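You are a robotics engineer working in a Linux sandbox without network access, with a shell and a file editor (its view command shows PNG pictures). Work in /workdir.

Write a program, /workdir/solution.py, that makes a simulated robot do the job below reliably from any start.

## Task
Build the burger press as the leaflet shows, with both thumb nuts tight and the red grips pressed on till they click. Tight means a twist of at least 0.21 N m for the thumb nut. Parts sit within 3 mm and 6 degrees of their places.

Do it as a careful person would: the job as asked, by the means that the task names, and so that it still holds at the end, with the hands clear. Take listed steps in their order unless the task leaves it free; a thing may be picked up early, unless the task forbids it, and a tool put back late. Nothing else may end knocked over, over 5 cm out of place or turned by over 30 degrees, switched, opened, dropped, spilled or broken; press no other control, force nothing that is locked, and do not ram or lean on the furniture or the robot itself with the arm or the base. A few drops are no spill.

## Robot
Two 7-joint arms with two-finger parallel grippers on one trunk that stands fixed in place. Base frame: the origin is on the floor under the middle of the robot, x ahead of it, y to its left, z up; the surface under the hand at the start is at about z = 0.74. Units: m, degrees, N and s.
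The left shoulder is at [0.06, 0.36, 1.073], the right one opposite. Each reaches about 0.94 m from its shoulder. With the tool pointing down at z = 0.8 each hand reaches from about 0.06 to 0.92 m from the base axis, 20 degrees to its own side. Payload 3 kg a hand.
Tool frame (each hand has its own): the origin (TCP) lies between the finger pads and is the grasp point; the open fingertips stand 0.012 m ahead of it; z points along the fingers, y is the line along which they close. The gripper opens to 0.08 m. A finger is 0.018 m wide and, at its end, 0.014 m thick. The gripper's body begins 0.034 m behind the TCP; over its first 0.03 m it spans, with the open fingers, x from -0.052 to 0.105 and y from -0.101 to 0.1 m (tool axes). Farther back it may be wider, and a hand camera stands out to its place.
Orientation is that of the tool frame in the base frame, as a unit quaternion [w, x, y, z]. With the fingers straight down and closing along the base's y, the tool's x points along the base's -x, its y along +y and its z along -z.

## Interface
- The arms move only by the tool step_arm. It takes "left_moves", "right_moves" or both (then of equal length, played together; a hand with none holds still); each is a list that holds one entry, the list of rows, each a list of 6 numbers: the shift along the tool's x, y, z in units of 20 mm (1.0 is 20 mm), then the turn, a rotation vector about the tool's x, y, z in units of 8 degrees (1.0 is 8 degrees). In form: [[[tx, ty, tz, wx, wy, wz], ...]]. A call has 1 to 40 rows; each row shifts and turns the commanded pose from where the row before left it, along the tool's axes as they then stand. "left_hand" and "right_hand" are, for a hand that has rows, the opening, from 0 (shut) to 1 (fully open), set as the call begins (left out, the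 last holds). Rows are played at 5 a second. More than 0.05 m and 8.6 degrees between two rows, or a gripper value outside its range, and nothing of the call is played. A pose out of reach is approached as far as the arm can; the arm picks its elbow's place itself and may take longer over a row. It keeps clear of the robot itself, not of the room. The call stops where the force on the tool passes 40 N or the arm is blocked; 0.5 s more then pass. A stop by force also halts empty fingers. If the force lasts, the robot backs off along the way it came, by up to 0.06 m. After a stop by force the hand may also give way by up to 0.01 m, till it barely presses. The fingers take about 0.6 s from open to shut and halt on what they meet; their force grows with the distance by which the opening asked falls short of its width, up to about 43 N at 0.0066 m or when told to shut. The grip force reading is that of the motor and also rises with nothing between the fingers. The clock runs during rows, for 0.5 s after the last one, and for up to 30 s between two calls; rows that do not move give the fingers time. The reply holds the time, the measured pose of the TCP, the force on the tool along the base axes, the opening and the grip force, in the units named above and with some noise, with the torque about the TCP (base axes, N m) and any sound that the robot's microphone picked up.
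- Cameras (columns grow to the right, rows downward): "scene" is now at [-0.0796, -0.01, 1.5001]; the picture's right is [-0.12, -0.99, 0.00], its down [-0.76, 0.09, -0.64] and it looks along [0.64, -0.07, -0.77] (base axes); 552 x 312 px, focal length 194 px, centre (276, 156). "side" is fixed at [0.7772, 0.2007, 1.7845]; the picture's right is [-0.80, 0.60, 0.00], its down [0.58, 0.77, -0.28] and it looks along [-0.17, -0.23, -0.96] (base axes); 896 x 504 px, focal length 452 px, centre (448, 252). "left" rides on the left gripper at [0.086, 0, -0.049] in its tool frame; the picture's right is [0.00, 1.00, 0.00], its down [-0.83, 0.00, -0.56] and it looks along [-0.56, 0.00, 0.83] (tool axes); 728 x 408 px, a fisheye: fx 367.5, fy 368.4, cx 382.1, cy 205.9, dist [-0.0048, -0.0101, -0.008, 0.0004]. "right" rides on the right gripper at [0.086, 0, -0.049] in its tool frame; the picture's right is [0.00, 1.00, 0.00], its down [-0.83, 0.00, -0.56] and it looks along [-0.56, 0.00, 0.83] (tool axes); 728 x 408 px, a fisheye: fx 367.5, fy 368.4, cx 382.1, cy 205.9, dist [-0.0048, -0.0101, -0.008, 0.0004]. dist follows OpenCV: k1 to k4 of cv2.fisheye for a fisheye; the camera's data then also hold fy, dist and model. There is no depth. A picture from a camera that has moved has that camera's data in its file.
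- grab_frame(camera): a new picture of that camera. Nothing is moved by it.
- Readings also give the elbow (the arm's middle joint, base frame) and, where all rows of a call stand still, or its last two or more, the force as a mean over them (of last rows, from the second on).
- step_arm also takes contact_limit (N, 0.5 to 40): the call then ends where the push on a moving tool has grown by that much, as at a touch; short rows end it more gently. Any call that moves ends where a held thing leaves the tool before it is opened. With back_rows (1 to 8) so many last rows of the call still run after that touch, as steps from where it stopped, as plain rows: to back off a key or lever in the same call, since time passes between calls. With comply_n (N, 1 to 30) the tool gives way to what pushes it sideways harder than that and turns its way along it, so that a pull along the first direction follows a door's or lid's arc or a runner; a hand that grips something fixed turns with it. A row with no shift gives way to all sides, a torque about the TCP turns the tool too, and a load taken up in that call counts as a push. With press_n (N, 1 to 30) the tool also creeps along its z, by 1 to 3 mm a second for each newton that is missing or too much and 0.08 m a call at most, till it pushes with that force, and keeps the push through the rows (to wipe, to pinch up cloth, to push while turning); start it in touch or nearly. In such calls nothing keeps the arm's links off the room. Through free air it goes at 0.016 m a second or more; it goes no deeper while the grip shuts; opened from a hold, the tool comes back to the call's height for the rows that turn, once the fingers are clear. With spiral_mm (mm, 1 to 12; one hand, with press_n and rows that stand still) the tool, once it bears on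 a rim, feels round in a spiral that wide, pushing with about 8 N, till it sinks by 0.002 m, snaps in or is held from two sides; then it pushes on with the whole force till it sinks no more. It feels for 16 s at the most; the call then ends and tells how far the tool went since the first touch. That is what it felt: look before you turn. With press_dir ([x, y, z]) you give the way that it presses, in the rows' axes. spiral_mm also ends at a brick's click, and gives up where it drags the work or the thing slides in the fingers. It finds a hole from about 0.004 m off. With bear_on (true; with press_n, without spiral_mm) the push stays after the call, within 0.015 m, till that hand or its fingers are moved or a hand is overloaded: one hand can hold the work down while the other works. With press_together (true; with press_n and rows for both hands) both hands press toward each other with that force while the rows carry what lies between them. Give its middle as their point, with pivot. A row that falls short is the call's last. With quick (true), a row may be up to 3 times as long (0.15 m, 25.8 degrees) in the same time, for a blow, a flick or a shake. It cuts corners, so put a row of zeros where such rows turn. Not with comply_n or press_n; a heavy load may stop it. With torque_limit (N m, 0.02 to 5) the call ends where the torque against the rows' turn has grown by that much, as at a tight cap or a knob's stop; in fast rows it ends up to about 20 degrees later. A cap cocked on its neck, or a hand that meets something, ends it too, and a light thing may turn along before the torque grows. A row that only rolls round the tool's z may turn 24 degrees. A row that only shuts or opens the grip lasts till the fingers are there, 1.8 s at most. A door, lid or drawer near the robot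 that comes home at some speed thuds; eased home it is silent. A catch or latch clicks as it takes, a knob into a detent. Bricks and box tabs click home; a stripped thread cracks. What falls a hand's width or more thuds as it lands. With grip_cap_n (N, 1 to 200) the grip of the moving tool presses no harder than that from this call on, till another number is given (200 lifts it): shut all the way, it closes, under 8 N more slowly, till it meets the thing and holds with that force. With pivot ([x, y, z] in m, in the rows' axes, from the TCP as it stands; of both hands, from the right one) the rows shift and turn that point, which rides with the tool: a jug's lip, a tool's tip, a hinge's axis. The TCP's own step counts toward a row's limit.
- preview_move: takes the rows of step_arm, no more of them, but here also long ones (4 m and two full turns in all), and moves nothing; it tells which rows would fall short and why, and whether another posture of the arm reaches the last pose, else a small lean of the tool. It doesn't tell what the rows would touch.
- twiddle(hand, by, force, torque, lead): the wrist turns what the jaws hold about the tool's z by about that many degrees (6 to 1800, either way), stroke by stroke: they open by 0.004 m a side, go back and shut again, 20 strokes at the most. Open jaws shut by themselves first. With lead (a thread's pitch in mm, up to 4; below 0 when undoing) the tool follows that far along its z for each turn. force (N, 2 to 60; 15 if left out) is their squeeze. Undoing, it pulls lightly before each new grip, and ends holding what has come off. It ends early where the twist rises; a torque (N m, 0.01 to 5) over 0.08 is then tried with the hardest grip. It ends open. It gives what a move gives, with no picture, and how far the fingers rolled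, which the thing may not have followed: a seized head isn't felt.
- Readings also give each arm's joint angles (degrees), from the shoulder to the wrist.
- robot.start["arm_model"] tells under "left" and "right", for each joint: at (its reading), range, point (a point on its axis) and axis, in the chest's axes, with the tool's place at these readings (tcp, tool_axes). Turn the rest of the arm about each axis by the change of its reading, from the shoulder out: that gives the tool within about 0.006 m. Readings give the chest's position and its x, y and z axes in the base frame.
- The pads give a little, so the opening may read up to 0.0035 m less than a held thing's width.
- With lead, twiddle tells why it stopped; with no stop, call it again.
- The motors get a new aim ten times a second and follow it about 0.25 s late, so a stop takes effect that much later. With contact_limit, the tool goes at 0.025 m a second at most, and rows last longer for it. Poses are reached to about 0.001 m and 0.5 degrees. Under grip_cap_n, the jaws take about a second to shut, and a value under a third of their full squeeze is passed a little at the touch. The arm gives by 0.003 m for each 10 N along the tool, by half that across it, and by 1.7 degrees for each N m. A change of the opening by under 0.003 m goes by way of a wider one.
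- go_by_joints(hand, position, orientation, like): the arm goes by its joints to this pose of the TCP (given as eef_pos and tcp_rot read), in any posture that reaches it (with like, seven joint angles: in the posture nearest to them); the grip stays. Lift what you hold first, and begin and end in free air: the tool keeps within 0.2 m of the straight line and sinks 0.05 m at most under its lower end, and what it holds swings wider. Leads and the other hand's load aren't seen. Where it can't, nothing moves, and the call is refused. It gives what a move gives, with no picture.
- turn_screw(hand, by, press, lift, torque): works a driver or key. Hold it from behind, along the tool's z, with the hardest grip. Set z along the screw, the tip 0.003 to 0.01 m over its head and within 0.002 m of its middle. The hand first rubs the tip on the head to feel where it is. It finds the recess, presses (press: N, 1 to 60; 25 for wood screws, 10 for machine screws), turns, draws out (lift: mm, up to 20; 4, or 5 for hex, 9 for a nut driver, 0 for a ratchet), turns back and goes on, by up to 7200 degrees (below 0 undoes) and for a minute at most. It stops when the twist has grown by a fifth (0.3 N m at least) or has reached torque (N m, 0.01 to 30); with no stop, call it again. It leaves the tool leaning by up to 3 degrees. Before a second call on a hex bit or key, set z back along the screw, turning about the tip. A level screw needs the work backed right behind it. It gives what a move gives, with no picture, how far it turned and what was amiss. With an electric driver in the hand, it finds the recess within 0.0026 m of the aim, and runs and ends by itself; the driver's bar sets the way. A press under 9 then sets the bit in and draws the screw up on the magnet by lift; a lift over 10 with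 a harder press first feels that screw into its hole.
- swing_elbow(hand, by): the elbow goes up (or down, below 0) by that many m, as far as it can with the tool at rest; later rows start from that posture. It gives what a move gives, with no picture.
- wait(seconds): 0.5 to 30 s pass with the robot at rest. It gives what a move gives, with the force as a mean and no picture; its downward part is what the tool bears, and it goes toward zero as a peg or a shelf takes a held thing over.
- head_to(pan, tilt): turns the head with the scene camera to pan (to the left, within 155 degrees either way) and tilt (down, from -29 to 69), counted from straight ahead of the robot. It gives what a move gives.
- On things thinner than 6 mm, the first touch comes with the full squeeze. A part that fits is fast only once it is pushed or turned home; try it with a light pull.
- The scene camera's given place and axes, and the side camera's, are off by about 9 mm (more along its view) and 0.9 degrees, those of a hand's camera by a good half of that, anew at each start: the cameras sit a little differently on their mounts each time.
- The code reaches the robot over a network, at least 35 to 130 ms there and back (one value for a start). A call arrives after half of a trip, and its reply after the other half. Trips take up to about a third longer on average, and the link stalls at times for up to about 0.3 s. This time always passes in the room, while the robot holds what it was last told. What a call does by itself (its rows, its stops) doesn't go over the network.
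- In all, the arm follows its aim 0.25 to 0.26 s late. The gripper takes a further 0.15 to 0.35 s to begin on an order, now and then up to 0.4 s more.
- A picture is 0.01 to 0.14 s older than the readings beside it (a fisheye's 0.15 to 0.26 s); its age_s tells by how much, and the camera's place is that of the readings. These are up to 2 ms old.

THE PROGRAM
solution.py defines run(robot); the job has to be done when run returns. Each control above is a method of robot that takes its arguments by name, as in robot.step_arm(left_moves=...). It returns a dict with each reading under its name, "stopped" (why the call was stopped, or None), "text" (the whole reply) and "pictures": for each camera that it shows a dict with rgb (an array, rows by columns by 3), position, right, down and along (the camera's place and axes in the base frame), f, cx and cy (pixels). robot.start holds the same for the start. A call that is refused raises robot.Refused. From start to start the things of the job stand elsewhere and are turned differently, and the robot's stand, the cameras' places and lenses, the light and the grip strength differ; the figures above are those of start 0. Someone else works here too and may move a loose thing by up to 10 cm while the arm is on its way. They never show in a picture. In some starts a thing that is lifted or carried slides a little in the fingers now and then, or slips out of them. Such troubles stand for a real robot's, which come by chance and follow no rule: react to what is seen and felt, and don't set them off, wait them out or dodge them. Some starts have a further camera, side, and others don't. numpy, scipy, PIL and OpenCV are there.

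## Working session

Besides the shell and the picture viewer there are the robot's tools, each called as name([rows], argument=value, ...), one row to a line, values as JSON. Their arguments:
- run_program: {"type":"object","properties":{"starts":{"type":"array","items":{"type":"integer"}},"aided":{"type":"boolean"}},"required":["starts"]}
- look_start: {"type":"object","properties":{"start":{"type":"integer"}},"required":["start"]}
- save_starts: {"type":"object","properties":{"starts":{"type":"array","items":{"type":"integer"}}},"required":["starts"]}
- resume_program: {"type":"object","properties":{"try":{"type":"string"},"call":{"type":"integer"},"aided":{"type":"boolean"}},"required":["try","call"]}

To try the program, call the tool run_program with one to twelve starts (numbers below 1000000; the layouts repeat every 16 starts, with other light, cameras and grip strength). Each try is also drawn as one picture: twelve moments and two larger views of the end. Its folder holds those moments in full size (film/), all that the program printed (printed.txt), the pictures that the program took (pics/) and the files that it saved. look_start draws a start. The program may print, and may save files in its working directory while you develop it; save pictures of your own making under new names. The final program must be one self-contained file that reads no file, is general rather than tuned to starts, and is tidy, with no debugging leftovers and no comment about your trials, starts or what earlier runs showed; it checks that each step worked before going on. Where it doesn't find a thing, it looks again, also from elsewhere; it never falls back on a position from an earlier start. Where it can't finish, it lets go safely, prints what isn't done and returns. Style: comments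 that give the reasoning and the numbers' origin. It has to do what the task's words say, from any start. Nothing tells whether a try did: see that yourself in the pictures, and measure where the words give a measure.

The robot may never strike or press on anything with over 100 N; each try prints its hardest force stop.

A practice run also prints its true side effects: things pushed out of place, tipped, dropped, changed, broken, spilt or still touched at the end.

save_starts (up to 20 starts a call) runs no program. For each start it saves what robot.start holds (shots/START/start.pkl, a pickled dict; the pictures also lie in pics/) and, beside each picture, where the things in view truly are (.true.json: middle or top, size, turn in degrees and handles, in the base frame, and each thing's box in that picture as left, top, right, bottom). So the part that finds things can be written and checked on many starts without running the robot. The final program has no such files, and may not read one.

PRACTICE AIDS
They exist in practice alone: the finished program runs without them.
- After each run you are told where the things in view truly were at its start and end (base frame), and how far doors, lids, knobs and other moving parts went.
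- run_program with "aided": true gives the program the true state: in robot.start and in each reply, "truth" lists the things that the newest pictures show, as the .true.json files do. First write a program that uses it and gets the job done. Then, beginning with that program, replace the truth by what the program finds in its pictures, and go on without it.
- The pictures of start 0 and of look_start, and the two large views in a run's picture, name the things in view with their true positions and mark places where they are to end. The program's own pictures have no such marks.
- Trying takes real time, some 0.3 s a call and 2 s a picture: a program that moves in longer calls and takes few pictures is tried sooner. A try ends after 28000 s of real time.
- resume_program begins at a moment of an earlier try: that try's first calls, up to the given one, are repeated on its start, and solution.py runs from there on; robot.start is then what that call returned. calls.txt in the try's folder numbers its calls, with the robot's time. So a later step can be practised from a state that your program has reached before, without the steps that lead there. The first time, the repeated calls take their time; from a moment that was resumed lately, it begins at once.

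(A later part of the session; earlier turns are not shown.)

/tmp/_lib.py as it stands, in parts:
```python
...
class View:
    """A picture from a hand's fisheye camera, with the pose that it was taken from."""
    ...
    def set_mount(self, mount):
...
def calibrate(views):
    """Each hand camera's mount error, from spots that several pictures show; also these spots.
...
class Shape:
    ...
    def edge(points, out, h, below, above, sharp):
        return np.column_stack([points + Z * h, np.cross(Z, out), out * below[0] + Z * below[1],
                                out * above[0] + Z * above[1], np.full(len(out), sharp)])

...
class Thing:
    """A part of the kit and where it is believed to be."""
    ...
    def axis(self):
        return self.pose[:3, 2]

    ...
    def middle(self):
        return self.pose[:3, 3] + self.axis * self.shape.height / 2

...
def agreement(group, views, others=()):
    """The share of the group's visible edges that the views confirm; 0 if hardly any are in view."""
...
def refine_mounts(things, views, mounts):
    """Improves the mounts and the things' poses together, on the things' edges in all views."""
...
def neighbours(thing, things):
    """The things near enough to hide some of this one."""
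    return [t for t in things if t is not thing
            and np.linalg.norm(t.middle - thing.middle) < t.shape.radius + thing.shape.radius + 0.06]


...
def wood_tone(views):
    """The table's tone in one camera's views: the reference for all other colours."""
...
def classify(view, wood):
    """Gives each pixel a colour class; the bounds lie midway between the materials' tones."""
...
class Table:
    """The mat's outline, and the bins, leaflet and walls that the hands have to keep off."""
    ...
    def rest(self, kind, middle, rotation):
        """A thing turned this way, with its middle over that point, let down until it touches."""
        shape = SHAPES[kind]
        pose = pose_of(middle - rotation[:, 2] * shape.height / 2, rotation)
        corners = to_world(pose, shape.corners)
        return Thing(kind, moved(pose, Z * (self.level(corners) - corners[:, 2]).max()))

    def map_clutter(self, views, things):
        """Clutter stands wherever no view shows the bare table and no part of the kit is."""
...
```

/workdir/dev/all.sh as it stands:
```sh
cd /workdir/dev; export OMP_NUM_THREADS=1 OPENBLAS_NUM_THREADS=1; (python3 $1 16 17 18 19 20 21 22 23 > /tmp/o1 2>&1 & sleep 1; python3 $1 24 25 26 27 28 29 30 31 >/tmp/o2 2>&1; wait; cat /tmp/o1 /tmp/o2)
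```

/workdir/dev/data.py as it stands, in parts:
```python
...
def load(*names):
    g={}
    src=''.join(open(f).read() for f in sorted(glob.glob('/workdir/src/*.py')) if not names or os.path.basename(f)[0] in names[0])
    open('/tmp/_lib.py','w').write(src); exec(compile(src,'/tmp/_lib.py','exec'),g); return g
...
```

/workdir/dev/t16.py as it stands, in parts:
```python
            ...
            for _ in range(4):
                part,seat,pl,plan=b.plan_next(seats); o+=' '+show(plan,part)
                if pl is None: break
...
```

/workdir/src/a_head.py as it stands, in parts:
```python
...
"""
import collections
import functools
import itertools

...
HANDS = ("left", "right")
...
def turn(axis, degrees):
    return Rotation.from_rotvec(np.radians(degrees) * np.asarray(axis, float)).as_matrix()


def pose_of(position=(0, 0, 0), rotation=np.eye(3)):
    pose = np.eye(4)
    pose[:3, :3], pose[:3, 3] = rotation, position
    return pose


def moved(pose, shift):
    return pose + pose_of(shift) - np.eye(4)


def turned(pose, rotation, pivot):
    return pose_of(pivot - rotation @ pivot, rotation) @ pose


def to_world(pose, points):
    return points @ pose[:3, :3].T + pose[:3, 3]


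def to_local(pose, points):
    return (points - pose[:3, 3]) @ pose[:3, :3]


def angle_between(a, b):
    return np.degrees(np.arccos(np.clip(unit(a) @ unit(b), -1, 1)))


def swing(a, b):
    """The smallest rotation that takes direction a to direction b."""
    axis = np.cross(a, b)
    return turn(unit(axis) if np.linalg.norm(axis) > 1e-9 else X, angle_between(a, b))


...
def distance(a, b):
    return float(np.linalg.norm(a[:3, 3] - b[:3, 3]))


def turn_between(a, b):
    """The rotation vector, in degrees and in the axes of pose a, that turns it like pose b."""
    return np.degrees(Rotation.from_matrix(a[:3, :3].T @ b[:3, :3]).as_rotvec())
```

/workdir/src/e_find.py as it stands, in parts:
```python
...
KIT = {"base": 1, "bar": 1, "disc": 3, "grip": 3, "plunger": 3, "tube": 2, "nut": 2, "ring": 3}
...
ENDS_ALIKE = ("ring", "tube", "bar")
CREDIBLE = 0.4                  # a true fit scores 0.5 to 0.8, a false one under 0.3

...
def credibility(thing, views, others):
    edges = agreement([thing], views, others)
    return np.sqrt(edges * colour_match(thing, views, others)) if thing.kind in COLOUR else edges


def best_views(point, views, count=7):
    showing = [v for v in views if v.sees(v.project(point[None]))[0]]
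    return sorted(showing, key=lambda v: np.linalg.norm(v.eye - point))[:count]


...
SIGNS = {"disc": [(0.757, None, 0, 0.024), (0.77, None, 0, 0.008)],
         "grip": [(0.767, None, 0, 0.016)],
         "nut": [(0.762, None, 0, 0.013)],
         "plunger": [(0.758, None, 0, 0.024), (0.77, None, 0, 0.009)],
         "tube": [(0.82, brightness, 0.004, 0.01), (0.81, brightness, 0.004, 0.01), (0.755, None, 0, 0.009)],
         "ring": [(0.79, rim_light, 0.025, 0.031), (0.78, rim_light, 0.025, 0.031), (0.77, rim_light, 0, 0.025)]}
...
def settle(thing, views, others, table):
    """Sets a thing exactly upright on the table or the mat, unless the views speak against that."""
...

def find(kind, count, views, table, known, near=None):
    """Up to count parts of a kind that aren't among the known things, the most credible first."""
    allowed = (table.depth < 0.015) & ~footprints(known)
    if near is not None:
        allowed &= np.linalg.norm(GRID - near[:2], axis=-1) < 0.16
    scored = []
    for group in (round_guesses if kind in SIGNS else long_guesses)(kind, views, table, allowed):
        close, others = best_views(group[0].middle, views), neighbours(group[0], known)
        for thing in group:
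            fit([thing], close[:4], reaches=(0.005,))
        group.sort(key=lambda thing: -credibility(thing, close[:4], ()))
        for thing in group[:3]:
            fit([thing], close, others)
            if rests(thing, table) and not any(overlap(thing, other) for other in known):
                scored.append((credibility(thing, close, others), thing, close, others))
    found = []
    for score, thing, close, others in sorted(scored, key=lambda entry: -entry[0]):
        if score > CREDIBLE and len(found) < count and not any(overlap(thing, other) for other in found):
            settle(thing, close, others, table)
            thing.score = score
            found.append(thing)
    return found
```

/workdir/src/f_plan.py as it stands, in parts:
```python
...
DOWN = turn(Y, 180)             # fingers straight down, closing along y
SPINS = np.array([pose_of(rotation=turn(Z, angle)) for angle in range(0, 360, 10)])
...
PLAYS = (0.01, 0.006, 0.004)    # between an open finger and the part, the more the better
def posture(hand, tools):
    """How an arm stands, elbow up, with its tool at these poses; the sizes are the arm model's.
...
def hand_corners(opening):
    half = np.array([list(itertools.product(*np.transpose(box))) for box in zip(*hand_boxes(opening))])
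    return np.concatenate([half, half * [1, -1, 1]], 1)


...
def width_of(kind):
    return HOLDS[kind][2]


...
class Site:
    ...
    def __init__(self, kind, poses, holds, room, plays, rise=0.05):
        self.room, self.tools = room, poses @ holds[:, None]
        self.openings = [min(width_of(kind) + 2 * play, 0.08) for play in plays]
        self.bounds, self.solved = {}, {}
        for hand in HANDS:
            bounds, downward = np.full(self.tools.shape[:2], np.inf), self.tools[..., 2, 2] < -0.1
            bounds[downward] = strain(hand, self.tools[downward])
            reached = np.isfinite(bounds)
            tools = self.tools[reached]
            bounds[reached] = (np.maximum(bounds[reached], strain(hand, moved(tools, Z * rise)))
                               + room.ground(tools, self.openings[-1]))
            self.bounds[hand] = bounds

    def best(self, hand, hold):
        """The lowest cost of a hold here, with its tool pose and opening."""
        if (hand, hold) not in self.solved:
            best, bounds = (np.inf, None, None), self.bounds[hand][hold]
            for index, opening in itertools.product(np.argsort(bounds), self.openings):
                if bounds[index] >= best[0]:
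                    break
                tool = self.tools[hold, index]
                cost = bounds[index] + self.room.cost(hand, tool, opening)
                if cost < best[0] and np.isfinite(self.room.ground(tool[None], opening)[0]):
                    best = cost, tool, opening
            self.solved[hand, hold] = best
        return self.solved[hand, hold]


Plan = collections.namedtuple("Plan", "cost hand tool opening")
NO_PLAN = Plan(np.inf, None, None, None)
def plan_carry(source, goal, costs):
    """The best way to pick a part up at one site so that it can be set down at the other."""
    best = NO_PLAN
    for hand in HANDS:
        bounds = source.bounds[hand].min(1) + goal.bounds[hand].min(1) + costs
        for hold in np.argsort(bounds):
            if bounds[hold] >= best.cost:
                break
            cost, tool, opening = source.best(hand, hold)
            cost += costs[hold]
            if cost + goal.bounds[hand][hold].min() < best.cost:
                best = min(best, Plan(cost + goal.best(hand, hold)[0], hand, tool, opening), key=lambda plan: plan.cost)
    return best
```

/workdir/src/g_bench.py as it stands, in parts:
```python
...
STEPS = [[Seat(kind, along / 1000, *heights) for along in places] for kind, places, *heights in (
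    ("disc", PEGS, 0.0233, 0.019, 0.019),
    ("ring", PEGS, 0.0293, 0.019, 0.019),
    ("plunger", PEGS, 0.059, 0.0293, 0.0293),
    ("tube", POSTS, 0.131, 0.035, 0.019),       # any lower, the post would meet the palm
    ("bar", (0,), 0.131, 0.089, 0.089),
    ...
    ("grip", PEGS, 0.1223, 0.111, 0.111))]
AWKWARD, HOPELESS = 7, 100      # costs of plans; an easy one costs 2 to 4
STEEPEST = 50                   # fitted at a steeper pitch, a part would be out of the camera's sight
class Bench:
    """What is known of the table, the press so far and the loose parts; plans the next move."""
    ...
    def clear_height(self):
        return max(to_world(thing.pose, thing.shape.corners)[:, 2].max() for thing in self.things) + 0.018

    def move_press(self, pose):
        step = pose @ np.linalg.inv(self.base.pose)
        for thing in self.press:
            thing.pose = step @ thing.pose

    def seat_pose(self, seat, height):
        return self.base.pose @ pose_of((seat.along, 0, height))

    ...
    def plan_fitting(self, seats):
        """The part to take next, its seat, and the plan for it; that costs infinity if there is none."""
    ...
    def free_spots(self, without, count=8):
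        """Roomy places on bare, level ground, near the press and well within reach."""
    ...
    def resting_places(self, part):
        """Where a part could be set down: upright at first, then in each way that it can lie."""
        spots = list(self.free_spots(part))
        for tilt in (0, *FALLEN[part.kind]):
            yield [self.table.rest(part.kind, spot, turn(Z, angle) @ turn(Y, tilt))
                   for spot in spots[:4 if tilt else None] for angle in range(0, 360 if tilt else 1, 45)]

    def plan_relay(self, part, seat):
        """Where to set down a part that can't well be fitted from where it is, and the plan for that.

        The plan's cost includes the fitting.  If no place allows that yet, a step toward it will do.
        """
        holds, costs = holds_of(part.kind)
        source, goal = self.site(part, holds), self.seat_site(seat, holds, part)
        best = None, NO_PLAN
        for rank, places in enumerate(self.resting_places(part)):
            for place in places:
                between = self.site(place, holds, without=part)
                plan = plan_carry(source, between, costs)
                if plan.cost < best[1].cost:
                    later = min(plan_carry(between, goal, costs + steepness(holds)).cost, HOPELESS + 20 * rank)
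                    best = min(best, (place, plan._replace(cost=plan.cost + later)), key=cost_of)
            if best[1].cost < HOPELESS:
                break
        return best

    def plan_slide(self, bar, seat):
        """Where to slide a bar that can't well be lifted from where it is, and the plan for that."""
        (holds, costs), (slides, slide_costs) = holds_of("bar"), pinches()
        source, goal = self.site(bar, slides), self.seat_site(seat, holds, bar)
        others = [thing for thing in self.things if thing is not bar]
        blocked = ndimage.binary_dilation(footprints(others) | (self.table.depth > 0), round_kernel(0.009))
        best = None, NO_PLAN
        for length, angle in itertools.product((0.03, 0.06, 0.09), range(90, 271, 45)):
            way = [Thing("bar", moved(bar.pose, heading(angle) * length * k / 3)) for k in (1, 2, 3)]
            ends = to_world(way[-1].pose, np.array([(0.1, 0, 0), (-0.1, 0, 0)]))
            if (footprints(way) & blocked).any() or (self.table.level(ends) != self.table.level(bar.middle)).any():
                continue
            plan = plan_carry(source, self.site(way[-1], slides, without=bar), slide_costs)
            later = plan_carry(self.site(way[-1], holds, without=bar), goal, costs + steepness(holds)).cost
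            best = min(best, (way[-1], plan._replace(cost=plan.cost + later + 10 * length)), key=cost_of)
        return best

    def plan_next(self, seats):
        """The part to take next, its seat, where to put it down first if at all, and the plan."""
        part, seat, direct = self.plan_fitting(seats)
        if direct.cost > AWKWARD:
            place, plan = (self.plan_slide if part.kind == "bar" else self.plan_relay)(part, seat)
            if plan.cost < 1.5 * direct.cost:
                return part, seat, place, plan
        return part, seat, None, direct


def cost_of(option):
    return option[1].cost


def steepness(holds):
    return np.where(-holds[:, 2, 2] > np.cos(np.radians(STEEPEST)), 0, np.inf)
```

```bash
cd /workdir; python3 - <<'E'
p='/workdir/src/f_plan.py'; s=open(p).read()
s=s.replace("        self.room, self.tools = room, poses @ holds[:, None]\n","        self.poses, self.holds, self.room, self.tools = poses, holds, room, poses @ holds[:, None]\n")
s=s.replace('"""The lowest cost of a hold here, with its tool pose and opening."""','"""The lowest cost of a hold here, with the part\'s pose and the opening that go with it."""')
s=s.replace("best = cost, tool, opening","best = cost, self.poses[index], opening")
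i=s.index("Plan = collections")
s=s[:i]+'''# The start and the goal are the part's poses; the hold is the tool's pose in the part's frame.
Plan = collections.namedtuple("Plan", "cost hand hold opening start goal")
NO_PLAN = Plan(np.inf, None, None, None, None, None)


def plan_carry(source, target, costs):
    """The best way to pick a part up at one site so that it can be set down at the other."""
    best = NO_PLAN
    for hand in HANDS:
        bounds = source.bounds[hand].min(1) + target.bounds[hand].min(1) + costs
        for hold in np.argsort(bounds):
            if bounds[hold] >= best.cost:
                break
            cost, start, opening = source.best(hand, hold)
            if cost + costs[hold] + target.bounds[hand][hold].min() < best.cost:
                more, goal, _ = target.best(hand, hold)
                if cost + costs[hold] + more < best.cost:
                    best = Plan(cost + costs[hold] + more, hand, source.holds[hold], opening, start, goal)
    return best


'''
open(p,'w').write(s)

p='/workdir/src/g_bench.py'; s=open(p).read()
s=s.replace('''        """Where to set down a part that can't well be fitted from where it is, and the plan for that.

        The plan's cost includes the fitting.  If no place allows that yet, a step toward it will do.
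''','''        """A plan to set a part down elsewhere, if it can't well be fitted from where it is.

        The cost includes the fitting.  If no place allows that yet, a step toward it will do.
''')
s=s.replace("best = None, NO_PLAN","best = NO_PLAN").replace("best[1].cost","best.cost")
s=s.replace("min(best, (place, plan._replace(cost=plan.cost + later)), key=cost_of)","cheaper(best, plan._replace(cost=plan.cost + later))")
s=s.replace("min(best, (way[-1], plan._replace(cost=plan.cost + later + 10 * length)), key=cost_of)","cheaper(best, plan._replace(cost=plan.cost + later + 10 * length))")
s=s.replace('''"""Where to slide a bar that can't well be lifted from where it is, and the plan for that."""''','''"""A plan to slide the bar nearer, if it can't well be lifted from where it is."""''')
s=s.replace("(0.03, 0.06, 0.09)","(0.03, 0.06, 0.1)")
i=s.index("    def plan_next"); j=s.index("def steepness")
s=s[:i]+'''    def plan_next(self, seats):
        """The part to take next, its seat (None if it is only to be put elsewhere), and the plan."""
        part, seat, direct = self.plan_fitting(seats)
        if direct.cost > AWKWARD:
            plan = (self.plan_slide if part.kind == "bar" else self.plan_relay)(part, seat)
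            if plan.cost < 1.5 * direct.cost:
                return part, None, plan
        return part, seat, direct

    def best_pose(self, hand, part, hold, places):
        """The best pose at one of these places for a part that is held like this; None if there is none."""
        sites = [self.site(place, hold[None], PLAYS[-1:], without=part) for place in places]
        return min([site.best(hand, 0) for site in sites], key=lambda best: best[0], default=(0, None))[1]


def cheaper(a, b):
    return a if a.cost <= b.cost else b


'''+s[j:]
open(p,'w').write(s)

p='/workdir/dev/t16.py'; s=open(p).read()
s=s.replace("p.tool","(p.start@p.hold)").replace("part,seat,pl,plan=b.plan_next(seats)","part,seat,plan=b.plan_next(seats); pl=Thing(part.kind,plan.goal) if seat is None else None")
open(p,'w').write(s)
E
cat > src/h_arm.py <<'E'
# ---------------------------------------------------------------- moving an arm

ROW_SHIFT, ROW_TURN = 0.045, 8      # just under the most that a row may do
TOUCH = 6                           # newtons: well above the readings' noise, and too little to shift the base


class Trouble(Exception):
    """Something went otherwise than planned, so the table has to be looked over again."""


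def backed(tool, length):
    return moved(tool, -length * tool[:3, 2])


def line(start, goal, stride=ROW_SHIFT):
    """Poses, a row apart, on the straight way to a goal."""
    twist, shift = turn_between(start, goal), goal[:3, 3] - start[:3, 3]
    count = int(max(np.linalg.norm(shift) / stride, np.linalg.norm(twist) / ROW_TURN)) + 1
    return [pose_of(start[:3, 3] + share * shift, start[:3, :3] @ turn(twist, share))
            for share in np.arange(1, count + 1) / count]


def arc(hand, start, goal, count=0):
    """Poses on the straight way to a goal, turning the way round that the last joint allows."""
    ends = []
    for pose in (start, goal):
        lean = swing(-Z, pose[:3, 2])
        flat = lean.T @ pose[:3, :3] @ DOWN
        ends.append(np.r_[pose[:3, 3], np.degrees([*Rotation.from_matrix(lean).as_rotvec(), np.arctan2(flat[1, 0], flat[0, 0])])])
    ways = []
    for laps in (0, -1, 1):
        change = ends[1] - ends[0] + np.eye(7)[6] * 360 * laps
        rows = max(np.linalg.norm(change[:3]) / ROW_SHIFT, (np.linalg.norm(change[3:6]) + abs(change[6])) / ROW_TURN)
        steps = ends[0] + np.outer(np.linspace(0, 1, max(int(rows) + 1, count) + 1), change)
        way = np.array([pose_of(step[:3], turn(step[3:6], 1) @ turn(Z, step[6]) @ DOWN) for step in steps])
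        ways.append((abs(posture(hand, way)[4]).max() + 0.01 * abs(change[6]), list(way[1:])))
    return min(ways, key=lambda entry: entry[0])[1]


def rows_of(start, poses):
    return [[*(to_local(a, b[:3, 3]) / 0.02).tolist(), *(turn_between(a, b) / 8).tolist()]
            for a, b in zip([start] + poses, poses)]


class Arm:
    """One arm with its camera, and the part that it holds."""

    def __init__(self, robot, hand, reading):
        self.robot, self.hand, self.reading = robot, hand, reading      # the arms share the reading
        self.mount, self.wood = np.zeros(6), None
        self.load, self.hold = None, None

    @property
    def pose(self):
        w, x, y, z = self.reading[self.hand + "_tcp_rot"]
        return pose_of(self.reading[self.hand + "_eef_pos"], Rotation.from_quat([x, y, z, w]).as_matrix())

    @property
    def opening(self):
        return self.reading[self.hand + "_grip_width"]

    def call(self, control, **arguments):
        """Uses one of the robot's controls; tells why it stopped, if it did."""
        self.reading.update(getattr(self.robot, control)(**arguments))
        if self.load:
            self.load.pose = self.pose @ np.linalg.inv(self.hold)
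            if self.opening < width_of(self.load.kind) - 0.006:
                kind, self.load = self.load.kind, None
                raise Trouble(f"the {kind} slipped out of the fingers")
        return self.reading["stopped"]

    def step(self, rows, opening=None, **options):
        if opening is not None:
            options[self.hand + "_hand"] = float(min(opening / 0.08, 1))
        return self.call("step_arm", **{self.hand + "_moves": [rows]}, **options)

    def follow(self, poses, **options):
        """Goes through these poses, counting from where the tool truly is."""
        while poses:
            poses = line(self.pose, poses[0]) + poses[1:]
            if self.step(rows_of(self.pose, poses[:40]), **options):
                return self.reading["stopped"]
            poses = poses[40:]
        return None

    def glide(self, goal, limit=TOUCH, stride=0.005):
        """Goes slowly straight to a goal; tells whether it touched something on the way."""
        return bool(self.follow(line(self.pose, goal, stride), contact_limit=limit))

    def reach(self, goal):
        """Glides to a goal where nothing should be in the way."""
        if self.glide(goal) and distance(self.pose, goal) > 0.002:
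            raise Trouble(f"the {self.hand} hand met something on its way down")

    def lifted(self, tool, clear):
        """A tool pose raised, if need be, until the hand and its load are above the clear height."""
        points = [to_world(tool, hand_corners(0.08).reshape(-1, 3)), [posture(self.hand, tool)[0] - 0.08 * Z]]
        if self.load:
            points.append(to_world(tool @ np.linalg.inv(self.hold), self.load.shape.corners))
        return moved(tool, Z * max(clear - np.vstack(points)[:, 2].min(), 0))

    def rise(self, clear):
        goal = self.lifted(self.pose, clear)
        if distance(self.pose, goal) > 0.003 and self.follow(line(self.pose, goal, 0.015)):
            raise Trouble(f"the {self.hand} hand was held up as it rose")

    def travel(self, goal, clear, opening=None):
        """Rises over everything and goes across, to above a goal."""
        self.rise(clear)
        way = [self.pose] + [self.lifted(tool, clear) for tool in arc(self.hand, self.pose, self.lifted(goal, clear))]
        if self.follow([tool for a, b in zip(way, way[1:]) for tool in line(a, b)], opening=opening):
            raise Trouble(f"the {self.hand} arm was stopped on its way")
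        if distance(self.pose, way[-1]) > 0.015 or np.linalg.norm(turn_between(self.pose, way[-1])) > 4:
            raise Trouble(f"the {self.hand} arm fell short")

    def set_fingers(self, opening):
        self.step([[0] * 6] * 2, opening)

    def let_go(self):
        """Opens a little and draws back along the fingers, so that they brush nothing."""
        self.load = None
        self.set_fingers(self.opening + 2 * PLAYS[-1] + 0.001)
        self.follow(line(self.pose, backed(self.pose, 0.045), 0.01))

    def look(self, settled=False):
        if not settled:
            self.call("wait", seconds=0.5)      # a picture is up to 0.26 s older than the readings
        view = View(self.robot.grab_frame(camera=self.hand)["pictures"][self.hand], self.reading, self.hand, self.mount)
        if self.wood is not None:
            classify(view, self.wood)
        return view


E
cat > src/i_job.py <<'E'
# ---------------------------------------------------------------- the job

# Where the two cameras survey from: their place, the way they face (from straight ahead) and how
# far they look up from straight down.  Together they show each spot from above and from all sides.
SURVEY = (((0.38, 0.26, 1.10, 0, 28), (0.38, -0.20, 1.10, 0, 28)),
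          ((0.42, 0.00, 1.08, 0, 22), (0.42, -0.52, 1.08, 0, 22)),
          ((0.62, 0.20, 1.09, -10, 12), (0.62, -0.30, 1.09, 10, 12)),
          ((0.60, 0.36, 1.06, -75, 30), (0.60, -0.56, 1.06, 75, 30)),
          ((0.76, 0.22, 1.10, -140, 8), (0.78, -0.48, 1.10, 140, 8)),
          ((0.66, 0.30, 1.04, -150, 40), (0.78, -0.17, 1.10, 150, 8)),
          ((0.60, -0.02, 1.06, -100, 10), (0.58, -0.50, 1.04, 120, 35)))
SURVEY_SHIFTS = ((0, 0, 0), (-0.04, 0.05, -0.02), (0.03, -0.04, 0.01), (-0.08, -0.02, 0.03))
PARKED = {"left": pose_of((0.42, 0.50, 1.08), DOWN), "right": pose_of((0.42, -0.52, 1.08), DOWN)}
SEEN = 0.35                     # a part that is where it is expected scores more than this up close
NUT_TORQUE = 0.28               # a third over the 0.21 N m that count as tight
NUT_PITCH = 1.25                # mm, that of an M8 thread


class Job:
    def __init__(self, robot):
        reading = dict(robot.start)
        self.arms = {hand: Arm(robot, hand, reading) for hand in HANDS}
        self.bench, self.surveys, self.tight = None, 0, set()

    # ------------------------------------------------------------ looking

    def move_both(self, goals):
        arms = list(self.arms.values())
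        count = max(len(arc(arm.hand, arm.pose, goals[arm.hand])) for arm in arms)
        rows = {arm.hand + "_moves": rows_of(arm.pose, arc(arm.hand, arm.pose, goals[arm.hand], count)) + [[0] * 6] * 3
                for arm in arms}
        for first in range(0, count + 3, 40):
            if arms[0].call("step_arm", **{name: [way[first:first + 40]] for name, way in rows.items()},
                            left_hand=1, right_hand=1):
                return

    def take_views(self):
        """Pictures of the whole table, from other places than the last time."""
        shift, views = SURVEY_SHIFTS[self.surveys % len(SURVEY_SHIFTS)], []
        self.surveys += 1
        for cameras in SURVEY:
            goals = {}
            for hand, (*place, facing, up) in zip(HANDS, cameras):
                rotation = turn(Z, facing) @ turn(Y, 34.2 - up) @ DOWN
                goals[hand] = pose_of(np.add(place, shift) - rotation @ CAMERA_ON_TOOL[:3, 3], rotation)
            self.move_both(goals)
            views += [arm.look(settled=True) for arm in self.arms.values()]
        self.move_both(PARKED)
        return views

    def set_mounts(self, mounts, views):
        for hand, arm in self.arms.items():
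            arm.mount = mounts[hand]
        for view in views:
            view.set_mount(mounts[view.hand])

    def first_survey(self):
        """Calibrates the cameras, maps the table and finds the kit."""
        views = self.take_views()
        mounts, spots = calibrate(views)
        self.set_mounts(mounts, views)
        for arm in self.arms.values():
            arm.wood = wood_tone([view for view in views if view.hand == arm.hand])
        for view in views:
            classify(view, self.arms[view.hand].wood)
        self.bench = Bench(Table(views, spots))
        self.bench.take_stock(views)
        refine_mounts(self.bench.things, views, mounts)
        self.set_mounts(mounts, views)
        self.search(views)

    def search(self, views=()):
        """Surveys the table, and while parts are missing, once or twice more."""
        for _ in range(3):
            if views and not self.bench.missing():
                break
            views = [*views, *self.take_views()]
            self.bench.take_stock(views)
        if self.bench.base is None:
            raise Trouble("the base is nowhere to be seen")

    def check_loose(self, part, views):
        """Corrects a loose part's pose from close by, and makes sure that it is still there."""
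        others, before = neighbours(part, self.bench.things), part.middle
        fit([part], views, others, slack=SLIDING if part.axis[2] > 0.9999 else (0.01, 0.01, 0.0003, 2, 2, 2))
        if credibility(part, views[-1:], others) < SEEN or np.linalg.norm(part.middle - before) > 0.008:
            raise Trouble(f"the {part.kind} isn't where it was")

    def check_press(self, view, hiding=()):
        """Follows the press, which slides easily and may rock on the mat's edge."""
        base, others = Thing("base", self.bench.base.pose), [*self.bench.built.values(), *hiding]
        others += neighbours(base, self.bench.loose)
        fit([base], [view], others, slack=(0.01, 0.01, 0.0002, 0.2, 0.2, 5))
        if agreement([base], [view], others) < 0.25:
            raise Trouble("the base isn't where it was")
        self.bench.move_press(base.pose)

    def check_hold(self, arm, view):
        """Measures how the part sits in the fingers; tells whether it has slid in them."""
        part, tool, others = arm.load, view.tool, ()
        expected = tool @ np.linalg.inv(arm.hold)
        steady = Thing(part.kind, expected)
        fit([steady], [view], others, (0.002, 0.001, 0.0005), (0.003, 0.001, 1e-5, 0.01, 0.01, 1), tool[:3, :3])
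        # The pads leave it free to slide along them and to swing about the line between them.
        guesses = [Thing(part.kind, moved(turned(expected, turn(tool[:3, 1], swung), tool[:3, 3]), slid * tool[:3, 2]))
                   for swung, slid in ((0, 0), (0, 0.006), (-12, 0), (12, 0), (-25, 0), (25, 0))]
        for guess in guesses:
            fit([guess], [view], others, slack=(0.01, 0.001, 0.005, 0.3, 10, 1), axes=tool[:3, :3])
        best = max(guesses, key=lambda guess: agreement([guess], [view]))
        slid = agreement([steady], [view]) < 0.8 * agreement([best], [view]) and agreement([best], [view]) > SEEN
        part.pose = (best if slid else steady).pose
        arm.hold = np.linalg.inv(part.pose) @ tool
        return slid

    # ------------------------------------------------------------ handling

    def free_arm(self, hand):
        """The arm that is to work, with the other one out of its way."""
        for arm in self.arms.values():
            if arm.hand != hand and distance(arm.pose, PARKED[arm.hand]) > 0.02:
                arm.travel(PARKED[arm.hand], self.bench.clear_height)
        return self.arms[hand]

    def pick(self, arm, part, plan):
        """Takes hold of a loose part, looking at it from above and again between the fingers."""
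        part.pose, views = plan.start, []
        arm.travel(backed(part.pose @ plan.hold, 0.05), self.bench.clear_height, plan.opening)
        for away in (0.05, 0):
            arm.reach(backed(part.pose @ plan.hold, away))
            views.append(arm.look())
            self.check_loose(part, views)
        if distance(arm.pose, part.pose @ plan.hold) > 0.001:
            arm.reach(part.pose @ plan.hold)
        before = arm.pose
        arm.set_fingers(0)
        if not -0.0045 < arm.opening - width_of(part.kind) < 0.003:     # the pads give by up to 3.5 mm
            arm.set_fingers(plan.opening)
            raise Trouble(f"the fingers missed the {part.kind}")
        # In closing, the pads have centred the part between them and set it square to them.
        held = np.linalg.inv(before) @ part.pose
        if part.kind != "bar":
            held = turned(held, swing(held[:3, 2], held[:3, 2] * [1, 0, 1]), np.zeros(3))
            held = moved(held, -Y * held[1, 3])
        arm.load, arm.hold = part, np.linalg.inv(held)
        self.bench.loose.remove(part)

    def release(self, arm):
        """Lets go of a part that has been set down loose."""
        part = arm.load
        arm.let_go()
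        self.bench.loose.append(part)
        return part

    def set_down(self, arm, goal):
        """Puts the held part down at a free place."""
        arm.travel(moved(goal @ arm.hold, 0.03 * Z), self.bench.clear_height)
        self.check_hold(arm, arm.look())
        arm.reach(moved(goal @ arm.hold, 0.006 * Z))
        arm.glide(moved(goal @ arm.hold, -0.003 * Z), limit=3, stride=0.002)
        part = self.release(arm)
        part.pose = goal
        self.check_loose(part, [arm.look()])

    def slide(self, arm, plan):
        """Draws the bar over the ground; its friction comes to about 3 N."""
        arm.glide(moved(arm.pose, plan.goal[:3, 3] - plan.start[:3, 3] + 0.001 * Z), limit=12)
        part = self.release(arm)
        part.pose = moved(part.pose, Z * (plan.goal[2, 3] - part.pose[2, 3]))
        self.check_loose(part, [arm.look()])

    def aim(self, arm, seat, spin):
        """Looks at the held part and at its seat; gives the part's pose for letting it go there."""
        bench, part = self.bench, arm.load
        view = arm.look()
        slid = self.check_hold(arm, view)
        self.check_press(view, [part])
        goal = bench.seat_pose(seat, seat.let_go) @ spin
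        # What the part goes onto has some play in its own seat.
        for other, thing in bench.built.items():
            if other.along == seat.along and other.kind == GOES_ONTO.get(seat.kind):
                fit([thing], [view], bench.press + [part], (0.0015, 0.001, 0.0005), (0.001, 0.001, 1e-5, 0.01, 0.01, 1), goal[:3, :3])
                goal = moved(goal, goal[:3, :3] @ (to_local(goal, thing.pose[:3, 3]) * [1, 1, 0]))
        if slid:
            goal = bench.best_pose(arm.hand, part, arm.hold, [Thing(part.kind, goal)])
            if goal is None:
                raise Trouble(f"the {part.kind} has slid too far in the fingers")
            arm.travel(moved(goal @ arm.hold, Z * (seat.mouth - seat.let_go + 0.02)), bench.clear_height)
        return goal

    def lower(self, arm, seat, goal):
        """Lets the held part down into its seat by touch; tells whether it got there."""
        up, depth = goal[:3, 2], seat.mouth - seat.let_go
        # Each short step takes out what is left of the arm's own error.
        for above in (0.012, 0.007, 0.003):
            if arm.glide(moved(goal @ arm.hold, up * (depth + above))):
                return False
        clicked, height = False, np.inf
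        for limit in (TOUCH, TOUCH, TOUCH, 10, 15, 20):
            before, height = height, to_local(goal, arm.load.pose[:3, 3])[2]
            arm.glide(moved(arm.pose, -up * (height + (0 if seat.kind == "tube" else 0.003))), limit, 0.003)
            clicked |= "heard: snap" in arm.reading["text"]
            height = to_local(goal, arm.load.pose[:3, 3])[2]
            if clicked if seat.kind == "grip" else height < (0.004 if seat.kind == "nut" else 0.0015):
                return True
            if height > depth - 0.0025 or (seat.kind == "bar" and height > before - 0.001):
                arm.step([[0] * 6] * 2, press_n=10, spiral_mm=4, press_dir=(-up @ arm.pose[:3, :3]).tolist())
                clicked |= "heard: snap" in arm.reading["text"]
        return False

    def mount(self, arm, seat, goal):
        """Puts the held part in its seat, and checks that it stays there."""
        bench, part = self.bench, arm.load
        spin = pose_of(rotation=bench.base.pose[:3, :3].T @ goal[:3, :3])
        for _ in range(3):
            above = bench.seat_pose(seat, seat.mouth + 0.02) @ spin @ arm.hold
            arm.travel(above, bench.clear_height)
            goal = self.aim(arm, seat, spin)
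            spin = pose_of(rotation=bench.base.pose[:3, :3].T @ goal[:3, :3])
            if self.lower(arm, seat, goal):
                break
            arm.glide(moved(goal @ arm.hold, goal[:3, 2] * (seat.mouth - seat.let_go + 0.02)), limit=15)
        else:
            raise Trouble(f"the {part.kind} won't go into its place")
        arm.let_go()
        view = arm.look()
        place = bench.seat_pose(seat, seat.let_go if seat.kind == "nut" else seat.rest) @ spin
        part.pose = place
        self.check_press(view, [part])
        part.pose = place = bench.seat_pose(seat, seat.let_go if seat.kind == "nut" else seat.rest) @ spin
        fit([part], [view], bench.press, slack=SLIDING, axes=place[:3, :3])
        if agreement([part], [view], bench.press) < 0.25 or distance(part.pose, place) > 0.003:
            bench.loose.append(part)
            raise Trouble(f"the {part.kind} hasn't stayed in its place")
        bench.built[seat] = part

    def tighten(self, seat):
        """Runs a nut down its thread and does it up."""
        bench, nut = self.bench, self.bench.built[seat]
        hold = pose_of(0.016 * Z, DOWN)
        site = bench.site(nut, hold[None], PLAYS[1:2])
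        (_, pose, opening), hand = min([(site.best(hand, 0), hand) for hand in HANDS], key=lambda entry: entry[0][0])
        if pose is None:
            raise Trouble("a nut is out of reach")
        arm, nut.pose = self.free_arm(hand), pose
        arm.travel(backed(nut.pose @ hold, 0.04), bench.clear_height, opening)
        self.check_press(arm.look())
        spin = pose_of(rotation=bench.base.pose[:3, :3].T @ nut.pose[:3, :3])
        tool = bench.seat_pose(seat, to_local(bench.base.pose, nut.pose[:3, 3])[2]) @ spin @ hold
        for away in (0.012, 0.005, 0):
            arm.reach(backed(tool, away))
        arm.set_fingers(0)
        arm.glide(backed(arm.pose, -0.003), stride=0.002)       # onto the start of its thread
        stops = 0
        for _ in range(7):
            arm.call("twiddle", hand=hand, by=1080, force=15, torque=NUT_TORQUE, lead=NUT_PITCH)
            # It counts as tight once the torque has been reached twice in a row.
            stops = stops + 1 if "rose to the torque" in arm.reading["text"] else 0
            if stops == 2 or "nothing" in arm.reading["text"]:
                break
        height = to_local(bench.base.pose, arm.pose[:3, 3])[2] - hold[2, 3]
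        nut.pose = bench.seat_pose(seat, height)
        arm.follow(line(arm.pose, backed(arm.pose, 0.04), 0.01))
        if stops < 2 or height > seat.rest + 0.004:
            raise Trouble("a nut isn't tight yet")
        self.tight.add(seat)

    # ------------------------------------------------------------ the course of the work

    def advance(self, seats):
        """Does the next thing toward filling these seats."""
        kind = seats[0].kind
        if not any(thing.kind == kind for thing in self.bench.loose):
            raise Trouble(f"no {kind} is to be seen")
        part, seat, plan = self.bench.plan_next(seats)
        if plan.hand is None:
            raise Trouble(f"the {kind} can't be got at")
        arm = self.free_arm(plan.hand)
        self.pick(arm, part, plan)
        if seat:
            self.mount(arm, seat, plan.goal)
        elif kind == "bar":
            self.slide(arm, plan)
        else:
            self.set_down(arm, plan.goal)

    def empty_hands(self):
        """Sets down whatever is held, and brings both hands clear of the work."""
        for arm in self.arms.values():
            try:
                if arm.load:
                    part, places = arm.load, self.bench.resting_places(arm.load)
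                    goals = (self.bench.best_pose(arm.hand, part, arm.hold, group) for group in places)
                    goal = next((goal for goal in goals if goal is not None), None)
                    if goal is None:
                        goal = self.bench.table.rest(part.kind, next(self.bench.free_spots(part)), part.pose[:3, :3]).pose
                    self.set_down(arm, goal)
            except Trouble:
                if arm.load:
                    arm.glide(moved(arm.pose, -0.2 * Z))
                    self.release(arm)
        for arm in self.arms.values():
            with contextlib.suppress(Trouble):
                arm.travel(PARKED[arm.hand], self.bench.clear_height)

    def left_to_do(self, seats):
        return [seat for seat in seats if seat not in (self.tight if seat.kind == "nut" else self.bench.built)]

    def do_step(self, seats):
        """Fills the seats of one of the leaflet's steps; tells whether that worked."""
        for _ in range(4 * len(seats) + 4):
            empty = [seat for seat in seats if seat not in self.bench.built]
            try:
                if empty:
                    self.advance(empty)
                else:
                    self.tighten(self.left_to_do(seats)[0])
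            except Trouble as trouble:
                print(f"Looking the table over again: {trouble}.")
                self.empty_hands()
                self.search()
            if not self.left_to_do(seats):
                return True
        return False


def run(robot):
    job = Job(robot)
    try:
        job.first_survey()
        all(job.do_step(seats) for seats in STEPS)
    except (Trouble, robot.Refused) as trouble:
        print(f"Giving up: {trouble}.")
    job.empty_hands()
    undone = [f"{len(job.left_to_do(seats))} x {seats[0].kind}" for seats in STEPS if job.left_to_do(seats)]
    print("Not done: " + ", ".join(undone) if undone else "The press is built.")
E
python3 - <<'E'
p='/workdir/src/g_bench.py'; s=open(p).read()
s=s.replace('''    def move_press(self''','''    def missing(self):
        counts = collections.Counter(thing.kind for thing in self.things)
        return {kind: count - counts[kind] for kind, count in KIT.items() if counts[kind] < count}

    def take_stock(self, views):
        """Keeps what the views still show where it was, and looks for the rest."""
        if self.base:
            base = Thing("base", self.base.pose)
            close, built = best_views(base.middle, views), list(self.built.values())
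            fit([base], close, built)
            if agreement([base], close, built) < 0.3:
                base = next(iter(find("base", 1, views, self.table, [])), self.base)
            self.move_press(min(base.pose @ SPINS[::18], key=lambda pose: -pose[:3, 0] @ self.base.pose[:3, 0]))
        else:
            self.base = next(iter(find("base", 1, views, self.table, [])), None)
        self.loose = [thing for thing in self.loose if still_there(thing, views, self.things, self.table)]
        for kind, count in self.missing().items():
            if kind not in SIGNS:
                self.loose += find(kind, count * (kind == "bar"), views, self.table, self.things)
        self.table.map_clutter(views, self.things)
        for kind, count in self.missing().items():
            if kind in SIGNS:
                self.loose += find(kind, count, views, self.table, self.things)
        self.table.map_clutter(views, self.things)

    def move_press(self''')
s=s.replace("for thing in self.things) + 0.018","for thing in self.things) + 0.018")
s=s.replace("AWKWARD, HOPELESS",'GOES_ONTO = {"ring": "disc", "plunger": "ring", "grip": "plunger"}\nAWKWARD, HOPELESS',1)
open(p,'w').write(s)
p='/workdir/src/e_find.py'; s=open(p).read()
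s=s.replace('''def find(kind, count, views, table, known, near=None):''','''def still_there(thing, views, known, table):
    """Whether the views show a thing about where it was; it is fitted to them."""
    close, others = best_views(thing.middle, views), neighbours(thing, known)
    fit([thing], close, others)
    settle(thing, close, others, table)
    return credibility(thing, close, others) > CREDIBLE


def find(kind, count, views, table, known):''')
s=s.replace('''    if near is not None:
        allowed &= np.linalg.norm(GRID - near[:2], axis=-1) < 0.16
''','')
s=s.replace("CREDIBLE = 0.4                  # a true fit scores 0.5 to 0.8, a false one under 0.3","CREDIBLE = 0.49                 # a true fit scores 0.52 to 0.8, a false one 0.47 at the most")
s=s.replace("if score > CREDIBLE and",'if score > (CREDIBLE if kind in SIGNS else 0.35) and')
open(p,'w').write(s)
p='/workdir/src/a_head.py'; s=open(p).read()
s=s.replace("import collections\n","import collections\nimport contextlib\n")
open(p,'w').write(s)
E
cat > dev/hook.py <<'E'


# ======== DEV HOOK
import pickle, time, os, sys, traceback
np.set_printoptions(suppress=True, linewidth=250, precision=4)
_LOG = open('log.txt', 'w'); _N = [0]; _V = [0]; _JOB = []
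def log(*a): print(*a, file=_LOG, flush=True)
def r1(x, k=1000): return np.round(np.asarray(x) * k, 1).tolist()
class _Robot:
    def __init__(s, r): s.r = r; s.start = r.start; s.Refused = r.Refused; s.truth = r.start.get('truth')
    def __getattr__(s, name):
        def f(**a):
            _N[0] += 1
            if name == 'twiddle' and DEV.get('skip'): raise _Skip()
            L = getattr(s.r, name)(**a)
            s.truth = L.get('truth', s.truth)
            if name not in ('grab_frame', 'wait'):
                hs = [h for h in HANDS if h + '_moves' in a or a.get('hand') == h]; h = hs[0]
                extra = [l[:150] for l in L['text'].split('\n') if not l.startswith(('time_s', 'left_', 'right_', 'chest', 'head', 'stops so far', 'truth')) and 'joints allow' not in l]
                ex = ' | '.join(extra).replace('the force on the tool changed by as much as was asked; the commanded pose now lies on the row\'s line, as far along as t', 'TOUCH')
                log(f' #{_N[0]} {L["time_s"]} {h[0]}', len(a[h + '_moves'][0]) if name == 'step_arm' else name, {k: (round(v, 2) if isinstance(v, float) else v) for k, v in a.items() if 'moves' not in k and k not in ('press_dir', 'hand')} or '',
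                    L[h + '_eef_pos'], 'F', L[h + '_ft_force'], 'w', L[h + '_grip_width'], 'j', [round(x) for x in L[h + '_joint angles'][3:]], ex[:260])
            return L
        return f
class _Skip(Exception): pass
def _wrap(cls, name, fn):
    old = getattr(cls, name)
    setattr(cls, name, lambda s, *a, **k: fn(old, s, *a, **k))
def _truth(job, t):
    T = job.arms['left'].robot.truth
    if not T: return ''
    K = {'press base':'base','mould disc':'disc','mould ring':'ring','plunger':'plunger','bridge bar':'bar','spacer tube':'tube','palm grip':'grip'}
    c = [x for x in T if K.get(x['name']) == t.kind]
    if not c: return ''
    x = min(c, key=lambda x: np.linalg.norm(t.middle - x['centre'])); return f"ERR {r1(t.middle - x['centre'])} tilt {angle_between(t.axis, Z):.1f}/{x['tilt']}"
def _state(job):
    b = job.bench
    return dict(base=b.base.pose if b.base else None, built={tuple(s): t.pose for s, t in b.built.items()}, loose=[(t.kind, t.pose) for t in b.loose],
                arms={h: (a.mount, a.wood, a.load.kind if a.load else None, a.hold) for h, a in job.arms.items()}, tight=[tuple(s) for s in job.tight], surveys=job.surveys)
def _look(old, s, **k):
    v = old(s, **k); _V[0] += 1; v.n = _V[0]
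    d = {x: y for x, y in v.__dict__.items() if x not in ('rgb', 'usable', 'classes')}; d['png'] = cv2.imencode('.png', v.rgb)[1]
    pickle.dump((d, _state(_JOB[0]) if _JOB[0].bench else None, s.robot.truth), open(f'v{v.n:03d}.pkl', 'wb'))
    return v
_wrap(Arm, 'look', _look)
def _glide(old, s, goal, *a, **k):
    r = old(s, goal, *a, **k); log('    miss', r1(s.pose[:3, 3] - goal[:3, 3]), r1(turn_between(goal, s.pose), 1)); return r
_wrap(Arm, 'glide', _glide)
def _loose(old, s, part, views):
    m = part.middle
    try: old(s, part, views)
    finally: log(f'  LOOSE v{views[-1].n}', part.kind, 'moved', r1(part.middle - m), f'cred {credibility(part, views[-1:], neighbours(part, s.bench.things)):.2f}', _truth(s, part))
_wrap(Job, 'check_loose', _loose)
def _press(old, s, view, hiding=()):
    p = s.bench.base.pose
    try: old(s, view, hiding)
    finally: log(f'  PRESS v{view.n} moved', r1(s.bench.base.pose[:3, 3] - p[:3, 3]), r1(turn_between(p, s.bench.base.pose), 1), f'agr {agreement([s.bench.base], [view], [*s.bench.things, *hiding]):.2f}', _truth(s, s.bench.base))
_wrap(Job, 'check_press', _press)
def _hold(old, s, arm, view):
    h = arm.hold; e = Thing(arm.load.kind, np.linalg.inv(h)); r = old(s, arm, view); n = Thing(e.kind, np.linalg.inv(arm.hold))
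    log(f'  HOLD v{view.n}', e.kind, 'SLID' if r else '', 'foot by', r1(n.pose[:3, 3] - e.pose[:3, 3]), r1(turn_between(e.pose, n.pose), 1), f'agr {agreement([arm.load], [view]):.2f}', _truth(s, arm.load)); return r
_wrap(Job, 'check_hold', _hold)
def _aim(old, s, arm, seat, spin):
    g = old(s, arm, seat, spin); log('  AIM off seat', r1(g[:3, 3] - s.bench.seat_pose(seat, seat.let_go)[:3, 3])); return g
_wrap(Job, 'aim', _aim)
def _lower(old, s, arm, seat, goal):
    n = _N[0]; r = old(s, arm, seat, goal); log('  LOWER', seat.kind, r, 'calls', _N[0] - n, 'off', r1(arm.load.pose[:3, 3] - goal[:3, 3])); return r
_wrap(Job, 'lower', _lower)
def _mount(old, s, arm, seat, goal):
    t = arm.load
    try: old(s, arm, seat, goal)
    finally: log(f'  MOUNT v{_V[0]}', seat.kind, seat in s.bench.built, r1(t.pose[:3, 3] - s.bench.seat_pose(seat, seat.rest)[:3, 3]), f'agr {agreement([t], [_LASTV[0]], s.bench.press):.2f}', _truth(s, t))
_wrap(Job, 'mount', _mount)
_LASTV = [None]
def _look2(old, s, **k): _LASTV[0] = old(s, **k); return _LASTV[0]
_wrap(Arm, 'look', _look2)
def _next(old, s, seats):
    pickle.dump((_state(_JOB[0]), s.table.__dict__), open(f'state{_N[0]:04d}.pkl', 'wb'))
    t0 = time.time(); part, seat, p = old(s, seats)
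    log(f'PLAN call {_N[0]}', part.kind, r1(part.middle, 100), seat.along if seat else 'RELAY', p.hand, f'cost {p.cost:.1f} {time.time() - t0:.1f}s', '' if p.hand is None else
        f'tilt {angle_between(-(p.start @ p.hold)[:3, 2], Z):.0f} pitch {np.degrees(np.arctan2(-p.hold[0, 2], -p.hold[2, 2])):.0f} at {r1(p.hold[:3, 3])} open {p.opening:.3f} goal {r1(p.goal[:3, 3], 100)}')
    return part, seat, p
_wrap(Bench, 'plan_next', _next)
def _stock(old, s, views):
    t0 = time.time(); old(s, views); log(f'STOCK v{views[-1].n} missing', s.missing(), f'{time.time() - t0:.0f}s', ' '.join(f'{t.kind[:2]}{t.middle[0]*100:.0f},{t.middle[1]*100:.0f}' + (f'/{angle_between(t.axis, Z):.0f}' if t.axis[2] < .9999 else '') for t in s.things if t not in s.built.values()))
_wrap(Bench, 'take_stock', _stock)
def _tighten(old, s, seat):
    log(f'TIGHTEN call {_N[0]}'); pickle.dump((_state(s), s.bench.table.__dict__), open(f'state{_N[0]:04d}.pkl', 'wb'))
    if DEV.get('skip'): s.tight.add(seat)
    else: old(s, seat)
_wrap(Job, 'tighten', _tighten)
_ti = Trouble.__init__
def _tinit(s, m): log('TROUBLE', m); _ti(s, m)
Trouble.__init__ = _tinit
def _init(old, s, robot): old(s, robot); _JOB.append(s)
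_wrap(Job, '__init__', _init)
def _first(old, s):
    if not DEV.get('state'): return old(s)
    st, tb = pickle.load(open(DEV['state'], 'rb')); t = Table.__new__(Table); t.__dict__ = tb; b = s.bench = Bench(t); _N[0] = int(DEV['state'][-8:-4])
    seats = {(x.kind, x.along): x for step in STEPS for x in step}
    b.base = Thing('base', st['base']); b.built = {seats[k[:2]]: Thing(k[0], p) for k, p in st['built'].items()}; b.loose = [Thing(*x) for x in st['loose']]
    for h, a in s.arms.items(): a.mount, a.wood = st['arms'][h][:2]
    s.tight = {seats[k[:2]] for k in st['tight']}; s.surveys = st['surveys']
_wrap(Job, 'first_survey', _first)
class _Stop(Exception): pass
_TR = [0]
def _empty(old, s):
    _TR[0] += 1
    if _TR[0] > DEV.get('troubles', 99): raise _Stop()
    old(s)
_wrap(Job, 'empty_hands', _empty)
def _do(old, s, seats):
    if not s.left_to_do(seats): return True
    r = old(s, seats)
    if seats[0].kind == DEV.get('until'): raise _Stop()
    return r
_wrap(Job, 'do_step', _do)
_run = run
def run(robot):
    try: _run(_Robot(robot))
    except _Stop: print('dev stop')
    except Exception: log(traceback.format_exc()); print(traceback.format_exc()[-400:])
    log('END')
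E
cat > dev/build.sh <<'E'
#!/bin/bash
# build.sh            -> clean solution.py ;  build.sh "skip=1,troubles=3" -> with logging hook
cd /workdir; cat src/*.py > solution.py
if [ $# -gt 0 ]; then echo "DEV = dict($1)" >> solution.py; cat dev/hook.py >> solution.py; fi
python3 -m py_compile solution.py && wc -l solution.py; rm -rf __pycache__
E
chmod +x dev/build.sh; dev/build.sh "skip=1,troubles=2"
```

```text
1800 solution.py
```

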